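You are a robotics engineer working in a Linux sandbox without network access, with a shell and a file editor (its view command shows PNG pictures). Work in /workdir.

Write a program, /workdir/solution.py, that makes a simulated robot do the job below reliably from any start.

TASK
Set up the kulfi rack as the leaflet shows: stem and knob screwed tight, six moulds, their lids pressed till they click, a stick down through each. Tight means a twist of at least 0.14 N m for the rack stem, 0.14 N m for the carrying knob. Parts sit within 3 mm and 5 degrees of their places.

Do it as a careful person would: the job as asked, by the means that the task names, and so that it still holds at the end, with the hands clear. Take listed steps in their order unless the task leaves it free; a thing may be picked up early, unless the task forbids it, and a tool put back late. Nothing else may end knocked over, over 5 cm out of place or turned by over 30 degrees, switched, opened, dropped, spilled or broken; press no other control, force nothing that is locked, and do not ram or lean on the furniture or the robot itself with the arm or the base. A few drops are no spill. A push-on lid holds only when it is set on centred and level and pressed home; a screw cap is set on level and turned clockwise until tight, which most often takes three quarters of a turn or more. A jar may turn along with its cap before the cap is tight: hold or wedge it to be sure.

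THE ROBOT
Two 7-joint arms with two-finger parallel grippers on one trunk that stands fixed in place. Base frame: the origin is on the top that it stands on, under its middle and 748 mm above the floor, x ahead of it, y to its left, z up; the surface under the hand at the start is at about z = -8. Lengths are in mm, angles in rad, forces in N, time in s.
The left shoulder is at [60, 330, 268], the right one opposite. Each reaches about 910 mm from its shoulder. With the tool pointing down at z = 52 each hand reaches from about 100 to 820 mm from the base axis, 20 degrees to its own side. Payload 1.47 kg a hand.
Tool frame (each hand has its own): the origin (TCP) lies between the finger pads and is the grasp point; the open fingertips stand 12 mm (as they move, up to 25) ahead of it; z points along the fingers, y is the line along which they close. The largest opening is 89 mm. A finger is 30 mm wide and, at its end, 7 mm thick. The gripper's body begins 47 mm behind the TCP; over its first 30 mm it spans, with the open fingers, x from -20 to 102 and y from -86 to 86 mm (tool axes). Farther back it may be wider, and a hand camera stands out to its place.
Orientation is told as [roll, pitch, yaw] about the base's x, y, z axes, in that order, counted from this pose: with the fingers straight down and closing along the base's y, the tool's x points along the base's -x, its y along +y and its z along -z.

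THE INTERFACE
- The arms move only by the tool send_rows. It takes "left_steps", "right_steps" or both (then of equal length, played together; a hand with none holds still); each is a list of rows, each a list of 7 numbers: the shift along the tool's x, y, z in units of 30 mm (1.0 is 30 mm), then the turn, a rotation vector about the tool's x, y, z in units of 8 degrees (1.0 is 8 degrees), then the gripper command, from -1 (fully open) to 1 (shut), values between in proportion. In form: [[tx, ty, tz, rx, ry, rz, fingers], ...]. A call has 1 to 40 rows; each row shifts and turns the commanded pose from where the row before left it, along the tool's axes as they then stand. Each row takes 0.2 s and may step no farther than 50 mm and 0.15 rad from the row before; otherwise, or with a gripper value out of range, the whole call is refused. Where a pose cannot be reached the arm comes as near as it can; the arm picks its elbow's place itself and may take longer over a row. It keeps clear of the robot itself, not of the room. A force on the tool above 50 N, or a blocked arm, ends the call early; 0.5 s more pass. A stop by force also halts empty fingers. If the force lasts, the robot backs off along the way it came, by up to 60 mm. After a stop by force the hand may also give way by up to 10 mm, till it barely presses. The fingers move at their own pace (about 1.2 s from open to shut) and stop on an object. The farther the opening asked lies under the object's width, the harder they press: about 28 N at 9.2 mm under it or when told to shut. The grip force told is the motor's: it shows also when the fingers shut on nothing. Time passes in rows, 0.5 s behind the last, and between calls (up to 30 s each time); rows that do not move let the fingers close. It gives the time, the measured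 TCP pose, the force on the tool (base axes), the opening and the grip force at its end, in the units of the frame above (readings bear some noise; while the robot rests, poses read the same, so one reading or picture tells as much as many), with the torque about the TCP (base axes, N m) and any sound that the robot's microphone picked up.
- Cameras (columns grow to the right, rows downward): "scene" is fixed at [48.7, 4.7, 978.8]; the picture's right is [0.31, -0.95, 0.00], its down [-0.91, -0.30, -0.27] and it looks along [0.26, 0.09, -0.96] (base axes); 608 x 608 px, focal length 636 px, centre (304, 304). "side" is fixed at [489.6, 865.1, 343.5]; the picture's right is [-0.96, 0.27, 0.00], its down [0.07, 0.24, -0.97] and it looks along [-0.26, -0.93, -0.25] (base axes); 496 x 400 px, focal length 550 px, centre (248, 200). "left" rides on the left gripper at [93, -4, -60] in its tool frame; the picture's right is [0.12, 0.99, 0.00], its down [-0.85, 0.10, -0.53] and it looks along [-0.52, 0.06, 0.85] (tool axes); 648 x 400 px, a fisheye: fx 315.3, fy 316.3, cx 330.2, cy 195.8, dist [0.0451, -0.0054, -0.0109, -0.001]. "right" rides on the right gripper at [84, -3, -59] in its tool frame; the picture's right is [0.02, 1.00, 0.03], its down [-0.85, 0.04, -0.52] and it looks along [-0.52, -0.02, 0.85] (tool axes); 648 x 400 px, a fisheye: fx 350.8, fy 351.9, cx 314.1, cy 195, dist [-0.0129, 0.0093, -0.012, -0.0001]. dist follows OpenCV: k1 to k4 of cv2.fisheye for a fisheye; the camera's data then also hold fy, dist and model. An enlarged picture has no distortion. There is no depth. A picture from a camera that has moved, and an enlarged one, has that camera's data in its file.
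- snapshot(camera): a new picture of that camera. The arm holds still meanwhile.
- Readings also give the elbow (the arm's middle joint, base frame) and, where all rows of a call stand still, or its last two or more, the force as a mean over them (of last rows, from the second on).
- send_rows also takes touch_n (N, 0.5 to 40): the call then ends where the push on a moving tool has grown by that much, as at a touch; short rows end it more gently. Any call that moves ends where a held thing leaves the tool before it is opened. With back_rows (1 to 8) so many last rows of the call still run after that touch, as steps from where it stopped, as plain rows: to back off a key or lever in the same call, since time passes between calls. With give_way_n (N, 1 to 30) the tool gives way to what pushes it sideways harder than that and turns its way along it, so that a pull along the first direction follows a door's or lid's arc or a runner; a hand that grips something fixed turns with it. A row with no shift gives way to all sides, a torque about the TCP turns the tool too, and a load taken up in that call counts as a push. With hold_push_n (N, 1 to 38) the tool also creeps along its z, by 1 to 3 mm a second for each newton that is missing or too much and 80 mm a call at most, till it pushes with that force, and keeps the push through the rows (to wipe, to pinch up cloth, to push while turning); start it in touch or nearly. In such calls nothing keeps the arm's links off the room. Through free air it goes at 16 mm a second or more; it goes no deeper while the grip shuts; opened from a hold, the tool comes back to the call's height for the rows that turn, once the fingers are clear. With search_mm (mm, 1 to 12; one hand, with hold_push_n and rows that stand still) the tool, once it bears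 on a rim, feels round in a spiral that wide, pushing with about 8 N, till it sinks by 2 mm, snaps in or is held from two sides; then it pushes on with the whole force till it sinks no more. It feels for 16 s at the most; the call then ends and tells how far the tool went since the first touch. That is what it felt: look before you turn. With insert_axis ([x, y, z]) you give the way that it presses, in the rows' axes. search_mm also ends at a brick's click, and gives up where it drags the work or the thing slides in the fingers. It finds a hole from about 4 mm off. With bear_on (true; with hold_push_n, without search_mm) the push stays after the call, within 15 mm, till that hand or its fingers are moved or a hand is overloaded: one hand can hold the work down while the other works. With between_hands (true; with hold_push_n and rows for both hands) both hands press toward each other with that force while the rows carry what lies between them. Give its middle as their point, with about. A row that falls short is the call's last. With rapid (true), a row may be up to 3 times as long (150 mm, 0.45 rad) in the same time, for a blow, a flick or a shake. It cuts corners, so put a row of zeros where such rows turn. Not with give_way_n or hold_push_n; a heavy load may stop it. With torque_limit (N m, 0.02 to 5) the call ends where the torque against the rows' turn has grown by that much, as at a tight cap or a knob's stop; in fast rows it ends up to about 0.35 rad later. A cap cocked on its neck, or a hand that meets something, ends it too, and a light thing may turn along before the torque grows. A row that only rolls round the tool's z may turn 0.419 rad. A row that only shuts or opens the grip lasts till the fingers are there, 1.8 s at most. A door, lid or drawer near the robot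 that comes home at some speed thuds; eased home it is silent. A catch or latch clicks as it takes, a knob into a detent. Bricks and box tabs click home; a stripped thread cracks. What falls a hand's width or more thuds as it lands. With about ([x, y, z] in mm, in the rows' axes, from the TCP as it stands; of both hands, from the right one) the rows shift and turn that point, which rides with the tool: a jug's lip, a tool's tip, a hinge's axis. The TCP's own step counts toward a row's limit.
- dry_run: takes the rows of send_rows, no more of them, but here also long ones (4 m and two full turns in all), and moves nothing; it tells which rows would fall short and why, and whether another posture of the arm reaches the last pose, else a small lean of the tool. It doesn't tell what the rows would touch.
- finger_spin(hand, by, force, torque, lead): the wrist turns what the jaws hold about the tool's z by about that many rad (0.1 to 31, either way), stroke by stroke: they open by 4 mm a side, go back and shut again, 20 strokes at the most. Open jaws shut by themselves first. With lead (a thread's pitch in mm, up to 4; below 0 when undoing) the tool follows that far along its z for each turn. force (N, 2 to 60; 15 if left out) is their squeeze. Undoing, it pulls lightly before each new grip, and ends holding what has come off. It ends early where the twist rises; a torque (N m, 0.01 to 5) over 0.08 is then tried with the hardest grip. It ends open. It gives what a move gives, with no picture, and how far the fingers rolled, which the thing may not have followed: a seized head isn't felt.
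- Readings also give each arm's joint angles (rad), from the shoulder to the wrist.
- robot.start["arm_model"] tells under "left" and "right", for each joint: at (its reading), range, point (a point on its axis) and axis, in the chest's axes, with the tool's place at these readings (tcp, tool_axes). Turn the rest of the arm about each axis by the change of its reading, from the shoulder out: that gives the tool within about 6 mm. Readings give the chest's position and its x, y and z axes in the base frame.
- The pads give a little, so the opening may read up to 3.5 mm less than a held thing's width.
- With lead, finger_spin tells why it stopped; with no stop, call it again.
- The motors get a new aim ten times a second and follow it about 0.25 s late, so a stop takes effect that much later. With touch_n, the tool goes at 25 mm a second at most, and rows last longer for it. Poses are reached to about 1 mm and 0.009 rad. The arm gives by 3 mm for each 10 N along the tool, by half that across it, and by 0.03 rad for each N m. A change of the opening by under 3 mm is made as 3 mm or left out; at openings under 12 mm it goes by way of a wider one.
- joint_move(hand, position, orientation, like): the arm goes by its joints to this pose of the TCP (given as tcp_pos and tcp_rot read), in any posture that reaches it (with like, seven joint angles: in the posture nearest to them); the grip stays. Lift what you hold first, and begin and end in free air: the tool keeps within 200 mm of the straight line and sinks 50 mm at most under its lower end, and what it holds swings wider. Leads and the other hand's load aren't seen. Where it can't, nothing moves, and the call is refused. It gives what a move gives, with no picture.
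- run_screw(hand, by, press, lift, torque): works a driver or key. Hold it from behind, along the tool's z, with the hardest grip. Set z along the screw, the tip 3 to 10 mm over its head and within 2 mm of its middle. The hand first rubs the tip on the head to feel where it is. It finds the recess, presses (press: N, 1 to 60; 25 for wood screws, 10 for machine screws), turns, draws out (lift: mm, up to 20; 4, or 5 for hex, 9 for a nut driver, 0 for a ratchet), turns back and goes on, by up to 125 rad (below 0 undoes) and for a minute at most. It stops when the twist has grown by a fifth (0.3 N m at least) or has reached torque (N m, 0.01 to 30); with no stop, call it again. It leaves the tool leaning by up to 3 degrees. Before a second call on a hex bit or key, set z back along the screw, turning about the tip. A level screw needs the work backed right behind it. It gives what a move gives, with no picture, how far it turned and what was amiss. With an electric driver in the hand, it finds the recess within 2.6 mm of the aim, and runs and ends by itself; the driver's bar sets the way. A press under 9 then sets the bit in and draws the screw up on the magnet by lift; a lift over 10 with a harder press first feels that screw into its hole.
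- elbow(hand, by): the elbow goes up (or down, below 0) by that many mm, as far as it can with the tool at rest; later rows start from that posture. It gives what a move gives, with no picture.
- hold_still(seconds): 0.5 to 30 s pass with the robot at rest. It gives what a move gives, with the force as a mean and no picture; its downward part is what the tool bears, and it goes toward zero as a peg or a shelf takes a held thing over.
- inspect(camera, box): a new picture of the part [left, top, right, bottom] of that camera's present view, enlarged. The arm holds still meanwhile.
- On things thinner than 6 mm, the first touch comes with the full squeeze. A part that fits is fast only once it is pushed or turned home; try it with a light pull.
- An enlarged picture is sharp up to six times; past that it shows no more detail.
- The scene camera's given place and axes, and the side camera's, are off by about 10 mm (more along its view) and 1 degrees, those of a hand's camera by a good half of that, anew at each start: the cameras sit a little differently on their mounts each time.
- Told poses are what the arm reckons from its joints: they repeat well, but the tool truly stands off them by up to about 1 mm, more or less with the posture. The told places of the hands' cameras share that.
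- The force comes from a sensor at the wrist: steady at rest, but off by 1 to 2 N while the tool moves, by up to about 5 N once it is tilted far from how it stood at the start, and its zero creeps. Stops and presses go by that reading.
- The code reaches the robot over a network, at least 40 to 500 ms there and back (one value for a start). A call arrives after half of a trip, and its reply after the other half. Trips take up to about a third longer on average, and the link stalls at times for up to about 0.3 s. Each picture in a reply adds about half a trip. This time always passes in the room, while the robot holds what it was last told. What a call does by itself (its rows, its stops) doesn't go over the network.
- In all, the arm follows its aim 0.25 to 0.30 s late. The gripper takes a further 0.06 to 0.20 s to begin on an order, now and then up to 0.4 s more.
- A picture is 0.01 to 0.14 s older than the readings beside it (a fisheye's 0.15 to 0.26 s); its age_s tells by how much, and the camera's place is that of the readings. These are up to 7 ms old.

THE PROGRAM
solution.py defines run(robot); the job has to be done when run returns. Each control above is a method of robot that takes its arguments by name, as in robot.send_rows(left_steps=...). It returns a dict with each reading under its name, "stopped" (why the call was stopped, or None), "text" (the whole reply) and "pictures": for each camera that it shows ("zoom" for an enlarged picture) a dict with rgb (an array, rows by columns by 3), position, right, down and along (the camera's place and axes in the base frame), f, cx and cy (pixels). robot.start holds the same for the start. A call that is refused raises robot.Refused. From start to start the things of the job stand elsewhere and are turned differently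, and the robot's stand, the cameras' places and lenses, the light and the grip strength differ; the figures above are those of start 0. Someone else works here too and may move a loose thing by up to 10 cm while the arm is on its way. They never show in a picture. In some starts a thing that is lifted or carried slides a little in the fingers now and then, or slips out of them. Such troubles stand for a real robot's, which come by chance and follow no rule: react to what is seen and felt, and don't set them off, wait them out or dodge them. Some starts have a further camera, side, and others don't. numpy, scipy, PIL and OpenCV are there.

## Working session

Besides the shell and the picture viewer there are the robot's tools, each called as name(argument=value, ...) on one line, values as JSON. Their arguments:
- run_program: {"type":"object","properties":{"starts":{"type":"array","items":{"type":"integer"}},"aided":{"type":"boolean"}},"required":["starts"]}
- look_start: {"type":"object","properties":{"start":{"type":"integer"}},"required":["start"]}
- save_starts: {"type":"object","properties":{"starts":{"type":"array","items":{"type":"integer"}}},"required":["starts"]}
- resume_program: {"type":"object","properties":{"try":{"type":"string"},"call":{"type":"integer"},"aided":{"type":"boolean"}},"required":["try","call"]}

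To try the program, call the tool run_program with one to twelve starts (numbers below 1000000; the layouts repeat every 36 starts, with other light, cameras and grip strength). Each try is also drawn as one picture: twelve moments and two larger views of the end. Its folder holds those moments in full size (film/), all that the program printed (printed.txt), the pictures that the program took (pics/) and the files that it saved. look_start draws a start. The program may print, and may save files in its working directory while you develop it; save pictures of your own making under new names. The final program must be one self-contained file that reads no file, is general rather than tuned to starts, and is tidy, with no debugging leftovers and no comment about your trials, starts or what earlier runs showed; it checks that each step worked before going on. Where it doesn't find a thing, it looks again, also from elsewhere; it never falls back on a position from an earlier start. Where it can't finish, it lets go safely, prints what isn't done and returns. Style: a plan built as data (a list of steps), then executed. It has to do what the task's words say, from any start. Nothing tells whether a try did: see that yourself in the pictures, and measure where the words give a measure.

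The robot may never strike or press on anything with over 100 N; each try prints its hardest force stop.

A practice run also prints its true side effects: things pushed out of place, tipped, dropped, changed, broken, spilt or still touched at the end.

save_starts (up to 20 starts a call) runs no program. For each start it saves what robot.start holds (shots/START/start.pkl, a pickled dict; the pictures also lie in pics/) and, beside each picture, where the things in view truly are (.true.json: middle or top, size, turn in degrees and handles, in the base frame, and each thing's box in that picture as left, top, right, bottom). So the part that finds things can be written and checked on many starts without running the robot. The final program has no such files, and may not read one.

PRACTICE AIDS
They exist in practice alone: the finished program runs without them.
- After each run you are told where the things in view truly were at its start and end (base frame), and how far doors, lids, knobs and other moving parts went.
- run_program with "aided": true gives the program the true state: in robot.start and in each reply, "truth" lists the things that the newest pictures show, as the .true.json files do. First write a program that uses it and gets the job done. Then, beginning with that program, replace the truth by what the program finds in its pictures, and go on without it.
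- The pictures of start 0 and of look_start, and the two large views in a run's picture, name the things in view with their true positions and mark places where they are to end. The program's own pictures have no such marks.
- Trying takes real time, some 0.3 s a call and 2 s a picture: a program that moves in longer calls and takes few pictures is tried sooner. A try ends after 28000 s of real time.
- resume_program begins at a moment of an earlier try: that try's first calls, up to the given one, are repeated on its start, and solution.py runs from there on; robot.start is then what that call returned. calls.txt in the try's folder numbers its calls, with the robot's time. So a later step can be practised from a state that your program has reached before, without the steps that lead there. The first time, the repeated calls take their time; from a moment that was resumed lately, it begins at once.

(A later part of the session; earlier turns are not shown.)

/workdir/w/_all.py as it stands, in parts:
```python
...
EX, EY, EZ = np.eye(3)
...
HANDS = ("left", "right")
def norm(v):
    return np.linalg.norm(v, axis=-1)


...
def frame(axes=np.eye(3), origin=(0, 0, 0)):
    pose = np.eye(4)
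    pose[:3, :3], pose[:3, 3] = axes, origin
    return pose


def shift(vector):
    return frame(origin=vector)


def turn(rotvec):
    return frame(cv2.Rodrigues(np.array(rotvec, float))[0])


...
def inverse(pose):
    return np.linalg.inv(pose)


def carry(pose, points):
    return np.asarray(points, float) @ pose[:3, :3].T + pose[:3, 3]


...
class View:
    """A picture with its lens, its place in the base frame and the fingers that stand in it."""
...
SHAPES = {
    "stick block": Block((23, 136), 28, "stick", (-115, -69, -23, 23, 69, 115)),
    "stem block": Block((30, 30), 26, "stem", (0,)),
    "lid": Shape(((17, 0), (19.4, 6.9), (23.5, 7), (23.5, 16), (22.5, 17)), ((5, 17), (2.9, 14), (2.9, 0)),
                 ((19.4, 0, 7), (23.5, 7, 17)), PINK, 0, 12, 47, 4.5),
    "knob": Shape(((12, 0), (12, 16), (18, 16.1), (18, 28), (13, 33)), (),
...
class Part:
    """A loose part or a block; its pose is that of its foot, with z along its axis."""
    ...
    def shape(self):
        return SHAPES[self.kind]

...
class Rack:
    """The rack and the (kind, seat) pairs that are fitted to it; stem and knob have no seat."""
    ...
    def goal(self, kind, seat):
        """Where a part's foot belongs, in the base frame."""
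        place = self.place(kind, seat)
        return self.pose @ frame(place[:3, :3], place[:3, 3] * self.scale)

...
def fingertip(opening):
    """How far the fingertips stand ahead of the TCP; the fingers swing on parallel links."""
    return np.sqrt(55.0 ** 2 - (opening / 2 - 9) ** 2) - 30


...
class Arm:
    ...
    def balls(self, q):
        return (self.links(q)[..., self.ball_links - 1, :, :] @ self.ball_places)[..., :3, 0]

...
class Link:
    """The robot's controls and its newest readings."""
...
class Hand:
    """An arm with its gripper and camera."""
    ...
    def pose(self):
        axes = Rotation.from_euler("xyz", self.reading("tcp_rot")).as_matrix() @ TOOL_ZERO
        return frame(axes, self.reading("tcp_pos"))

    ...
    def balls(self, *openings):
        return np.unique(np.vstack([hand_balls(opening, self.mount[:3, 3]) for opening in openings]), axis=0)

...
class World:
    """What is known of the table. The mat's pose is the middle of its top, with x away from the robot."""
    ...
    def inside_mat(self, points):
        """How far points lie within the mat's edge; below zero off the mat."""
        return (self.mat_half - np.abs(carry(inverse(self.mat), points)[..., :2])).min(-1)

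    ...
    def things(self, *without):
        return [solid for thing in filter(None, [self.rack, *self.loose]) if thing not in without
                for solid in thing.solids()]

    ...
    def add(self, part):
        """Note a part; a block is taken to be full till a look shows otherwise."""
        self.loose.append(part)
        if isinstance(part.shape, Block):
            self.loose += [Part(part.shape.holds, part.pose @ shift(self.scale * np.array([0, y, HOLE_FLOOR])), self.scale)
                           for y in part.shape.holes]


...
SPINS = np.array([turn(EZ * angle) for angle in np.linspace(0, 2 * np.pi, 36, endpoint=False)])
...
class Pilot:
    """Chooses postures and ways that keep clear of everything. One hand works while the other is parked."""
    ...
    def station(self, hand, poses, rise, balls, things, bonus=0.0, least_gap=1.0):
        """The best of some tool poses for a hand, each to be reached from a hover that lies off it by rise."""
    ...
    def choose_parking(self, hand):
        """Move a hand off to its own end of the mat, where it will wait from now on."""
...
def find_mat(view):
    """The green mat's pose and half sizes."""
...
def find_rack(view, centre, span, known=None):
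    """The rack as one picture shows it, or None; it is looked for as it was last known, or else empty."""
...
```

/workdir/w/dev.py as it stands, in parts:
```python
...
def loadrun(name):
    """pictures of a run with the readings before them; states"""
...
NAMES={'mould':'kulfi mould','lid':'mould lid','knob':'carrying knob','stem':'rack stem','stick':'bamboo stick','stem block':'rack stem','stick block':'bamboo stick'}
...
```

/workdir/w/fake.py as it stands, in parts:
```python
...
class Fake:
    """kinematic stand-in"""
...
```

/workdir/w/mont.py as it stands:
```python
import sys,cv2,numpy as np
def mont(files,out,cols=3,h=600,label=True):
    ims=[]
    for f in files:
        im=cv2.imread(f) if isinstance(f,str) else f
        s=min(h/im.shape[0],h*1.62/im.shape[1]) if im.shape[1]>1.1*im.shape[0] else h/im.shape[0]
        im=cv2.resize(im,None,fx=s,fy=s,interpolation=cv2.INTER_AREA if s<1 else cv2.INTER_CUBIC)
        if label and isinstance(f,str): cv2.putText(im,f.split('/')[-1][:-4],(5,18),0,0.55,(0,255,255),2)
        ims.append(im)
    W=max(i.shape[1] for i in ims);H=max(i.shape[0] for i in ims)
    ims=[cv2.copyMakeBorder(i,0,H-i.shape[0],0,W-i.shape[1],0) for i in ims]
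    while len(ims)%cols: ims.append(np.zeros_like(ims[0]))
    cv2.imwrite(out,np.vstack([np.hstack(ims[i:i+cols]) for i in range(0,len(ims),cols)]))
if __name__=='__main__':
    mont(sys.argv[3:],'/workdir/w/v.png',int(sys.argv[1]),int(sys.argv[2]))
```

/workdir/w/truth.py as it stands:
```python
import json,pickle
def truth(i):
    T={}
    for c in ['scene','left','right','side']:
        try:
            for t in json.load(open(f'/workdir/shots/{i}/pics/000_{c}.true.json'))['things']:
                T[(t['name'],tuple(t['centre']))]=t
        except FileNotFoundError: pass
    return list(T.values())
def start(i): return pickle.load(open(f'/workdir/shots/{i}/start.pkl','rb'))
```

View /workdir/start0/pics/000_scene.png

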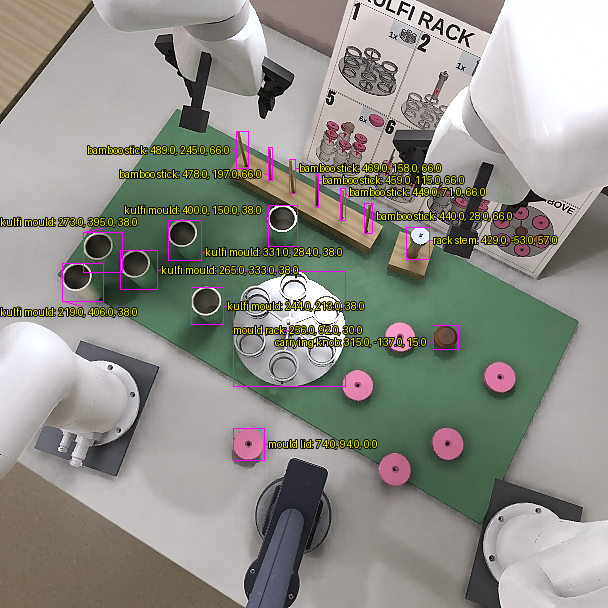

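```bash
cd /workdir/w && python - <<'E'
from truth import *
for t in truth(0): print(t)
for i in (4,7,18,26,30,15):
    print(i,[ {k:v for k,v in t.items() if k!='box'} for t in truth(i) if (t['name']=='kulfi mould' and t['centre'][2]<28) or t['name']=='mould rack'])
E
grep -h -i "heard" ../runs/014*/printed.txt | cut -c1-400 | head -3
```

```text
{'name': 'mould rack', 'centre': [256.0, 92.0, 30.0], 'size': [174.0, 174.0, 62.0], 'yaw': -109.0, 'tilt': 0, 'foot_top_z': [-1.0, 61.0], 'box': [204, 237, 315, 303]}
{'name': 'kulfi mould', 'centre': [273.0, 395.0, 38.0], 'size': [44.0, 44.0, 77.0], 'yaw': 24.0, 'tilt': 0, 'foot_top_z': [-1.0, 77.0], 'box': [307, 314, 351, 398]}
{'name': 'bamboo stick', 'centre': [440.0, 28.0, 66.0], 'size': [5.0, 5.0, 126.0], 'yaw': 77.0, 'tilt': 2, 'foot_top_z': [3.0, 129.0], 'box': [131, 199, 138, 260]}
{'name': 'kulfi mould', 'centre': [265.0, 333.0, 38.0], 'size': [44.0, 44.0, 77.0], 'yaw': -154.0, 'tilt': 0, 'foot_top_z': [-1.0, 77.0], 'box': [294, 290, 333, 365]}
{'name': 'bamboo stick', 'centre': [449.0, 71.0, 66.0], 'size': [5.0, 5.0, 126.0], 'yaw': 82.0, 'tilt': 2, 'foot_top_z': [3.0, 129.0], 'box': [127, 207, 134, 271]}
{'name': 'kulfi mould', 'centre': [244.0, 213.0, 38.0], 'size': [44.0, 44.0, 77.0], 'yaw': -78.0, 'tilt': 0, 'foot_top_z': [-1.0, 77.0], 'box': [278, 254, 310, 317]}
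{'name': 'bamboo stick', 'centre': [459.0, 115.0, 66.0], 'size': [5.0, 5.0, 126.0], 'yaw': 77.0, 'tilt': 2, 'foot_top_z': [3.0, 129.0], 'box': [122, 215, 130, 283]}
{'name': 'kulfi mould', 'centre': [219.0, 406.0, 38.0], 'size': [44.0, 44.0, 77.0], 'yaw': 56.0, 'tilt': 0, 'foot_top_z': [-1.0, 77.0], 'box': [360, 312, 404, 396]}
{'name': 'bamboo stick', 'centre': [469.0, 158.0, 66.0], 'size': [5.0, 5.0, 126.0], 'yaw': 77.0, 'tilt': 2, 'foot_top_z': [3.0, 129.0], 'box': [116, 225, 125, 296]}
{'name': 'kulfi mould', 'centre': [400.0, 150.0, 38.0], 'size': [44.0, 44.0, 77.0], 'yaw': -122.0, 'tilt': 0, 'foot_top_z': [-1.0, 77.0], 'box': [155, 250, 187, 311]}
{'name': 'bamboo stick', 'centre': [478.0, 197.0, 66.0], 'size': [5.0, 5.0, 126.0], 'yaw': 93.0, 'tilt': 2, 'foot_top_z': [3.0, 129.0], 'box': [110, 234, 119, 311]}
{'name': 'kulfi mould', 'centre': [331.0, 284.0, 38.0], 'size': [44.0, 44.0, 77.0], 'yaw': 139.0, 'tilt': 0, 'foot_top_z': [-1.0, 77.0], 'box': [227, 280, 264, 352]}
{'name': 'bamboo stick', 'centre': [489.0, 245.0, 66.0], 'size': [5.0, 5.0, 126.0], 'yaw': 57.0, 'tilt': 2, 'foot_top_z': [3.0, 129.0], 'box': [101, 248, 112, 328]}
{'name': 'rack stem', 'centre': [429.0, -53.0, 57.0], 'size': [25.0, 25.0, 108.0], 'yaw': -110.0, 'tilt': 0, 'foot_top_z': [3.0, 111.0], 'box': [129, 197, 145, 247]}
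{'name': 'carrying knob', 'centre': [315.0, -137.0, 15.0], 'size': [35.0, 35.0, 32.0], 'yaw': -131.0, 'tilt': 0, 'foot_top_z': [-1.0, 31.0], 'box': [186, 220, 204, 240]}
{'name': 'mould lid', 'centre': [74.0, 94.0, 0.0], 'size': [45.0, 45.0, 16.0], 'yaw': 167.0, 'tilt': 0, 'foot_top_z': [-8.0, 8.0], 'box': [351, 258, 379, 276]}
4 [{'name': 'mould rack', 'centre': [295.0, 20.0, 36.0], 'size': [193.0, 193.0, 69.0], 'yaw': -81.0, 'tilt': 0, 'foot_top_z': [2.0, 71.0]}, {'name': 'kulfi mould', 'centre': [545.0, 304.0, 15.0], 'size': [48.0, 48.0, 86.0], 'yaw': 92.0, 'tilt': 85, 'foot_top_z': [-23.0, 52.0]}]
7 [{'name': 'mould rack', 'centre': [247.0, -113.0, 36.0], 'size': [173.0, 173.0, 62.0], 'yaw': 53.0, 'tilt': 0, 'foot_top_z': [5.0, 67.0]}, {'name': 'kulfi mould', 'centre': [97.0, 64.0, 17.0], 'size': [43.0, 43.0, 77.0], 'yaw': 117.0, 'tilt': 85, 'foot_top_z': [-15.0, 49.0]}]
18 [{'name': 'mould rack', 'centre': [204.0, 94.0, 28.0], 'size': [178.0, 178.0, 63.0], 'yaw': 81.0, 'tilt': 4, 'foot_top_z': [-11.0, 66.0]}, {'name': 'kulfi mould', 'centre': [186.0, 220.0, 9.0], 'size': [44.0, 44.0, 79.0], 'yaw': 88.0, 'tilt': 85, 'foot_top_z': [-20.0, 39.0]}]
26 [{'name': 'mould rack', 'centre': [323.0, 48.0, 29.0], 'size': [169.0, 169.0, 60.0], 'yaw': -94.0, 'tilt': 0, 'foot_top_z': [-1.0, 59.0]}, {'name': 'kulfi mould', 'centre': [220.0, 359.0, 9.0], 'size': [42.0, 42.0, 75.0], 'yaw': -92.0, 'tilt': 85, 'foot_top_z': [-20.0, 38.0]}, {'name': 'kulfi mould', 'centre': [211.0, 299.0, 10.0], 'size': [42.0, 42.0, 75.0], 'yaw': -101.0, 'tilt': 85, 'foot_top_z': [-16.0, 36.0]}]
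30 [{'name': 'mould rack', 'centre': [306.0, -52.0, 30.0], 'size': [176.0, 176.0, 63.0], 'yaw': -96.0, 'tilt': 0, 'foot_top_z': [-1.0, 61.0]}, {'name': 'kulfi mould', 'centre': [222.0, 254.0, 10.0], 'size': [44.0, 44.0, 78.0], 'yaw': -49.0, 'tilt': 85, 'foot_top_z': [-17.0, 37.0]}]
15 [{'name': 'mould rack', 'centre': [198.0, 58.0, 30.0], 'size': [178.0, 178.0, 63.0], 'yaw': -91.0, 'tilt': 4, 'foot_top_z': [-8.0, 68.0]}]
push 14 left t 237.1 [278.6, 159.1, 104.6] [0.0, -0.196, -1.808] F [-3.5, 3.1, 13.7] T [0.07, 0.17, 0.01] w 44.5 27.3 None ['heard: snap'] 6.4s
```

```bash
cd /workdir/w && cat > tw.py <<'E'
from fake import *
def truth_world(i):
    robot=Fake(i); link=Link(robot); hands=[Hand(link,n) for n in HANDS]
    scene=View(robot.start['pictures']['scene'])
    w=World(*find_mat(scene)); T=truth(i)
    r=[t for t in T if t['name']=='mould rack'][0]; s=r['size'][0]/180
    stem=[t for t in T if t['name']=='rack stem']; sticks=[t for t in T if t['name']=='bamboo stick']
    z=(stem+sticks)[0]['foot_top_z'][0]-4*s
    rough=find_rack(scene,np.array(r['centre']),40)
    w.rack=Rack(shift((*r['centre'][:2],z))@turn(EZ*np.radians(r['yaw'])),s)
    if rough is not None:
        d=w.rack.pose[:3,3]-rough.pose[:3,3]
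        if norm(d[:2])<50: w.mat=shift(d)@w.mat
    w.mat[2,3]=z; w.surveyed=True
    if stem: w.add(Part('stem block',shift((*stem[0]['centre'][:2],z))@frame(w.mat[:3,:3]),s))
    if len(sticks)==6:
        P=np.array(sorted([t['centre'] for t in sticks],key=lambda c:c[1])); d=P[-1]-P[0]
        w.add(Part('stick block',shift((*P.mean(0)[:2],z))@turn(EZ*(np.arctan2(d[1],d[0])-np.pi/2)),s))
    else:
        for t in sticks: w.add(Part('stick',shift((*t['centre'][:2],z+4*s)),s))
    for k in ('mould','lid','knob'):
        for t in T:
            if t['name']==NAMES[k] and t['tilt']<30: w.add(Part(k,shift((*t['centre'][:2],t['centre'][2]-SHAPES[k].height*s/2)),s))
    p=Pilot(hands,w)
    for h in hands: p.choose_parking(h)
    return w,p,hands
FD=frame(np.diag([1.,-1,-1]))
def grasp(part,lean,dx=0):
    sh=part.shape
    return shift(EZ*sh.grip_height*part.scale)@turn(EY*lean)@FD@shift((dx,0,-(fingertip(sh.grip_width*part.scale)-sh.grip_depth)))
def approach(p,hand,part,grip,rise,spare):
    wd=part.shape.grip_width*part.scale
    return p.station(hand,part.pose@SPINS@grip,rise,hand.balls(wd,wd+spare),p.world.things(part))
E
cat > t7.py <<'E'
from tw import *
LE=(0.0,0.1,0.19,0.27,0.36,-0.25,-0.5,-0.7,-0.85,-1.0)
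for i in map(int,sys.argv[1:]):
    w,p,hands=truth_world(i); s=w.scale; t0=time.time(); n=0
    out='%2d s%.2f in%4.0f x%4.0f|'%(i,s,w.inside_mat(w.rack.pose[:3,3]),carry(inverse(w.mat),w.rack.pose[:3,3])[0])
    w.rack.fitted=[('stem',None),('knob',None)]; w.loose=[q for q in w.loose if q.kind not in('stem','knob')]
    for kind in ('mould','lid','stick'):
        if kind!='mould': w.loose=[q for q in w.loose if q.kind not in('mould',)]
        base=list(w.rack.fitted)
        for seat in range(6):
            w.rack.fitted=base+[(kind,k) for k in range(6) if k!=seat]
            part=Part(kind,w.rack.goal(kind,seat),s); res=''
            for h in hands:
                c='-'
                for j,lean in enumerate(LE):
                    n+=1
                    if approach(p,h,part,grasp(part,lean),EZ*90,6): c=str(j); break
                res+=c
            out+=' '+res
        out+=' |'
        w.rack.fitted=base+[(kind,k) for k in range(6)]
    print(out,'%.0fms'%((time.time()-t0)/n*1e3),flush=True)
E
export OMP_NUM_THREADS=1 OPENBLAS_NUM_THREADS=1; (python t7.py $(seq 0 17) > a.txt 2>&1 & python t7.py $(seq 18 35) > b.txt 2>&1; wait); cat a.txt b.txt
```

```text
 0 s0.97 in 107 x -70| 11 11 11 11 11 11 | 00 00 00 00 00 00 | 00 00 00 00 00 00 | 235ms
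 1 s1.01 in 130 x -49| 00 00 00 00 00 00 | 00 00 00 00 00 00 | 00 00 00 00 00 00 | 258ms
 2 s0.96 in 117 x -50| 11 11 11 11 11 11 | 00 00 00 00 00 00 | 00 00 00 00 00 00 | 233ms
 3 s0.95 in  60 x-108| 11 11 11 11 11 11 | 00 00 00 00 00 00 | 00 00 00 00 00 00 | 236ms
 4 s1.07 in 116 x -62| 00 00 00 00 00 00 | 00 00 00 00 00 00 | 00 00 00 00 00 00 | 259ms
 5 s1.04 in  40 x-132| 00 00 00 00 00 00 | 00 00 00 00 00 00 | 00 00 00 00 00 00 | 241ms
 6 s0.93 in 119 x -60| 10 10 10 10 10 10 | 00 00 00 00 00 00 | 00 00 00 00 00 00 | 262ms
 7 s0.96 in  60 x-108| 11 11 11 11 11 11 | 00 00 00 00 00 00 | 00 00 00 00 00 00 | 238ms
 8 s1.04 in  33 x-136| 00 00 00 00 00 00 | 00 00 00 00 00 00 | 00 00 00 00 00 00 | 242ms
 9 s0.98 in 107 x -70| 11 11 11 11 11 11 | 00 00 00 00 00 00 | 00 00 00 00 00 00 | 230ms
10 s0.94 in 114 x -60| 10 10 10 10 10 10 | 00 00 00 00 00 00 | 00 00 00 00 00 00 | 248ms
11 s0.92 in  37 x-138| 01 01 01 01 01 01 | 00 00 00 00 00 00 | 00 00 00 00 00 00 | 248ms
12 s1.07 in  79 x -94| 00 00 00 00 -6 00 | 00 00 00 00 -1 00 | 00 00 00 00 80 00 | 243ms
13 s1.02 in  80 x -92| 00 00 00 00 00 00 | 00 00 00 00 00 00 | 00 00 00 00 00 00 | 243ms
14 s1.02 in 109 x -58| 00 00 00 00 00 00 | 00 00 00 00 00 00 | 00 00 00 00 00 00 | 255ms
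15 s0.99 in -36 x-206| 00 00 00 00 00 00 | 00 00 00 00 00 00 | 00 00 00 00 00 00 | 268ms
16 s1.02 in  40 x-140| 00 00 00 00 00 00 | 00 00 00 00 00 00 | 00 00 00 00 00 00 | 240ms
17 s1.03 in 107 x -64| 00 00 00 00 00 00 | 00 00 00 00 00 00 | 00 00 00 00 00 00 | 254ms
18 s0.99 in -20 x-187| 00 00 00 00 00 00 | 00 00 00 00 00 00 | 00 00 00 00 00 00 | 242ms
19 s0.93 in 110 x -60| 10 10 10 10 10 10 | 00 00 00 00 00 00 | 00 00 00 00 00 00 | 246ms
20 s0.93 in 113 x -65| 01 01 01 01 01 01 | 00 00 00 00 00 00 | 00 00 00 00 00 00 | 246ms
21 s0.94 in 117 x -53| 11 11 11 11 11 11 | 00 00 00 00 00 00 | 00 00 00 00 00 00 | 238ms
22 s0.96 in  99 x -67| 11 11 11 11 11 11 | 00 00 00 00 00 00 | 00 00 00 00 00 00 | 240ms
23 s1.06 in 102 x -68| 00 00 00 00 00 00 | 00 00 00 00 00 00 | 00 00 00 00 00 00 | 248ms
24 s0.95 in  58 x-115| 10 10 10 10 10 10 | 00 00 00 00 00 00 | 00 00 00 00 00 00 | 232ms
25 s1.02 in  97 x -71| 00 00 00 00 00 00 | 00 00 00 00 00 00 | 00 00 00 00 00 00 | 239ms
26 s0.94 in 117 x -58| 01 11 01 01 01 01 | 00 00 00 00 00 00 | 00 00 00 00 00 00 | 250ms
27 s0.95 in  58 x-119| 11 11 11 11 11 11 | 00 00 00 00 00 00 | 00 00 00 00 00 00 | 239ms
28 s0.97 in 117 x -59| 11 11 11 11 11 11 | 00 00 00 00 00 00 | 00 00 00 00 00 00 | 233ms
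29 s1.06 in 112 x -63| 00 00 00 00 00 00 | 00 00 00 00 00 00 | 00 00 00 00 00 00 | 245ms
30 s0.98 in 101 x -74| 11 11 11 11 11 11 | 00 00 00 00 00 00 | 00 00 00 00 00 00 | 235ms
31 s1.06 in 120 x -57| 00 00 00 00 00 00 | 00 00 00 00 00 00 | 00 00 00 00 00 00 | 255ms
32 s0.94 in  22 x-143| 11 11 11 11 11 11 | 00 00 00 00 00 00 | 00 00 00 00 00 00 | 216ms
33 s0.98 in 106 x -60| 11 11 11 11 11 11 | 00 00 00 00 00 00 | 00 00 00 00 00 00 | 218ms
34 s1.01 in 110 x -61| 00 00 00 00 00 00 | 00 00 00 00 00 00 | 00 00 00 00 00 00 | 248ms
35 s1.02 in 106 x -67| 00 00 00 00 00 00 | 00 00 00 00 00 00 | 00 00 00 00 00 00 | 251ms
```

```bash
cd /workdir/w && for r in 010 011 012 013; do echo == $r; grep -v '^$' ../runs/${r}_start0/printed.txt | grep -E "^roll|mould rack" | sed -E -e "s/.*'mould rack', 'centre': (\[[^]]*\]).*'yaw': ([-0-9.]+).*/      rack \1 \2/" -e "s/ t [0-9.]+ \[[^,]*, [^,]*, ([^]]*)\] \[[^,]*, [^,]*, ([^]]*)\]/ z \1 yaw \2/" | cut -c1-130 | paste -sd' ' | sed 's/roll/\nroll/g' | grep -v "roll -" | tail -14 | cut -c1-190; done
```

```text
== 010
      rack [256.0, 92.0, 30.0] -109.0
== 011

roll 5.14 left z 150.1 yaw -0.504 F [-2.6, 1.0, 9.4] T [0.08, 0.04, 0.03] w 25.0 27.1 None [] 20.2s       rack [257.0, 92.0, 30.0] -109.0 
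roll 5.27 left z 145.1 yaw -0.375 F [-2.0, 2.2, 8.9] T [0.1, 0.07, 0.02] w 25.0 28.3 None [] 18.7s       rack [258.0, 91.0, 30.0] -109.0 
roll 5.32 left z 140.3 yaw -0.298 F [-3.3, 3.3, 11.7] T [0.14, 0.0, 0.01] w 25.0 28.1 None [] 27.2s       rack [258.0, 91.0, 30.0] -109.0 
roll 5.34 left z 134.3 yaw -0.236 F [-2.9, 3.2, 11.6] T [0.15, 0.04, 0.03] w 25.0 27.4 None [] 24.3s       rack [258.0, 92.0, 30.0] -110.0 
roll 5.34 left z 128.8 yaw -1.616 F [-0.4, -0.4, -0.1] T [-0.01, -0.02, -0.09] w 24.3 28.1 stopped in row 3 (left hand): the torqu       rack [258.0, 91.0, 30.0] -102.0 
roll 0.10 left z 128.4 yaw -1.705 F [-3.9, 3.4, 16.4] T [-0.07, 0.07, 0.19] w 24.3 27.6 None [] 3.9s       rack [259.0, 90.0, 30.0] -103.0 
roll 0.10 left z 128.2 yaw -1.806 F [-2.3, 0.8, 13.6] T [-0.03, 0.07, 0.24] w 24.3 27.4 None [] 4.2s       rack [259.0, 90.0, 30.0] -103.0 
roll 0.10 left z 128.1 yaw -1.908 F [-3.2, 1.1, 15.5] T [-0.02, 0.08, 0.24] w 24.0 28.1 None [] 4.1s       rack [259.0, 89.0, 30.0] -103.0 
roll 0.10 left z 127.2 yaw -2.002 F [-2.5, 1.0, 15.0] T [-0.02, 0.1, 0.31] w 24.3 27.9 None [] 3.9s       rack [259.0, 89.0, 30.0] -103.0 
roll 0.10 left z 126.6 yaw -2.106 F [-2.9, -0.1, 13.2] T [0.02, 0.05, 0.21] w 24.3 27.5 None [] 3.6s       rack [259.0, 89.0, 30.0] -103.0 
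roll 0.10 left z 125.7 yaw -2.208 F [-0.5, 2.2, 14.9] T [0.03, 0.02, 0.19] w 24.3 27.0 None [] 3.8s       rack [259.0, 89.0, 30.0] -103.0 
roll 0.10 left z 124.8 yaw -2.304 F [-2.8, 0.6, 13.6] T [0.02, 0.04, 0.29] w 24.3 28.0 None [] 3.5s       rack [259.0, 89.0, 30.0] -103.0 
roll 0.10 left z 123.6 yaw -2.405 F [0.3, 1.9, 13.8] T [0.0, 0.02, 0.18] w 25.3 27.2 None [] 4.6s       rack [259.0, 89.0, 30.0] -103.0
== 012
roll 5.29 right z 185.5 yaw 1.469 F [2.4, 0.7, 2.4] T [-0.02, 0.01, 0.02] w 34.6 27.8 None [] 19.4s       rack [260.0, 89.0, 30.0] -105.0 
roll 5.60 right z 184.7 yaw 1.473 F [0.2, -0.6, 2.7] T [-0.01, -0.01, 0.03] w 33.9 28.1 None [] 18.5s       rack [260.0, 90.0, 30.0] -106.0 
roll 5.60 right z 184.2 yaw 1.473 F [-0.4, -0.5, 2.5] T [0.0, 0.04, 0.02] w 34.6 28.2 None [] 17.2s       rack [260.0, 90.0, 30.0] -106.0 
roll 5.60 right z 183.2 yaw 1.473 F [-0.7, -0.4, 2.1] T [-0.05, -0.02, 0.02] w 34.9 27.8 None [] 22.2s       rack [260.0, 90.0, 30.0] -106.0 
roll 5.60 right z 182.5 yaw 1.48 F [-0.2, 0.5, 2.5] T [-0.01, -0.03, 0.02] w 34.6 27.8 None [] 23.5s       rack [260.0, 90.0, 30.0] -106.0 
roll 5.60 right z 181.4 yaw 1.482 F [-0.1, -0.8, 2.5] T [-0.05, 0.02, 0.03] w 33.9 27.6 None [] 14.2s       rack [260.0, 90.0, 30.0] -106.0 
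roll 0.10 right z 181.4 yaw 0.707 F [-1.8, -4.8, 13.9] T [-0.09, 0.08, 0.02] w 34.6 27.4 None [] 3.3s       rack [260.0, 91.0, 30.0] -106.0 
roll 0.10 right z 181.4 yaw 0.606 F [-1.4, -3.7, 12.2] T [-0.14, 0.07, 0.02] w 34.6 28.0 None [] 3.4s       rack [260.0, 91.0, 30.0] -106.0 
roll 0.10 right z 181.4 yaw 0.51 F [-1.7, -3.8, 12.1] T [-0.07, -0.09, 0.03] w 34.6 28.0 None [] 4.0s       rack [260.0, 91.0, 30.0] -106.0 
roll 0.10 right z 181.4 yaw 0.409 F [-1.9, -4.0, 12.3] T [-0.07, -0.06, 0.02] w 34.6 27.8 None [] 3.6s       rack [260.0, 91.0, 30.0] -106.0 
roll 0.10 right z 181.4 yaw 0.309 F [-2.0, -3.5, 11.9] T [-0.1, -0.08, 0.03] w 34.6 28.4 None [] 3.7s       rack [260.0, 91.0, 30.0] -106.0 
roll 0.10 right z 181.3 yaw 0.204 F [-1.7, -3.2, 11.8] T [-0.16, -0.03, 0.0] w 34.6 28.1 None [] 4.2s       rack [260.0, 91.0, 30.0] -106.0 
roll 0.10 right z 181.3 yaw 0.106 F [-2.0, -3.2, 12.1] T [-0.14, -0.05, 0.04] w 34.6 27.8 None [] 3.4s       rack [260.0, 91.0, 30.0] -106.0 
roll 0.10 right z 181.3 yaw 0.003 F [-1.9, -3.1, 12.1] T [-0.19, 0.09, 0.03] w 34.6 27.6 None [] 4.0s       rack [260.0, 91.0, 30.0] -106.0
== 013

roll 5.10 right z 180.9 yaw 1.986 F [-0.7, -0.4, 2.4] T [-0.09, -0.03, 0.03] w 34.6 27.8 None [] 16.8s       rack [260.0, 91.0, 30.0] -106.0 
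roll 5.10 right z 180.7 yaw 0.035 F [0.3, -0.7, 0.0] T [0.04, -0.01, -0.06] w 34.6 27.8 stopped in row 4 (right hand): the torque        rack [260.0, 90.0, 30.0] -99.0 
roll 0.40 right z 179.4 yaw -0.335 F [-0.4, -0.4, 0.0] T [-0.02, 0.03, -0.02] w 33.9 28.1 stopped in row 10 (right hand): the torq       rack [260.0, 92.0, 30.0] -100.0 
roll 0.40 right z 179.0 yaw -0.396 F [-0.3, -1.2, 0.3] T [0.05, -0.04, -0.03] w 33.9 27.8 stopped in row 3 (right hand): the torqu       rack [261.0, 94.0, 30.0] -102.0 
roll 0.40 right z 178.5 yaw -0.456 F [-0.3, -1.3, 0.0] T [0.04, -0.08, -0.04] w 34.6 27.9 stopped in row 4 (right hand): the torqu       rack [261.0, 97.0, 30.0] -104.0       rack [261.0, 97
```

```bash
cd /workdir/w && python - <<'E'
from dev import *
ims=[]
for r in ('017_start15','017_start18','017_start32'):
    P,S,L=loadrun(r)
    z=[p for p in P if p['zoom']]
    ims+= [z[1]['file']]
mont(ims,'v.png',3,480)
E
```

```text
(no output)
```

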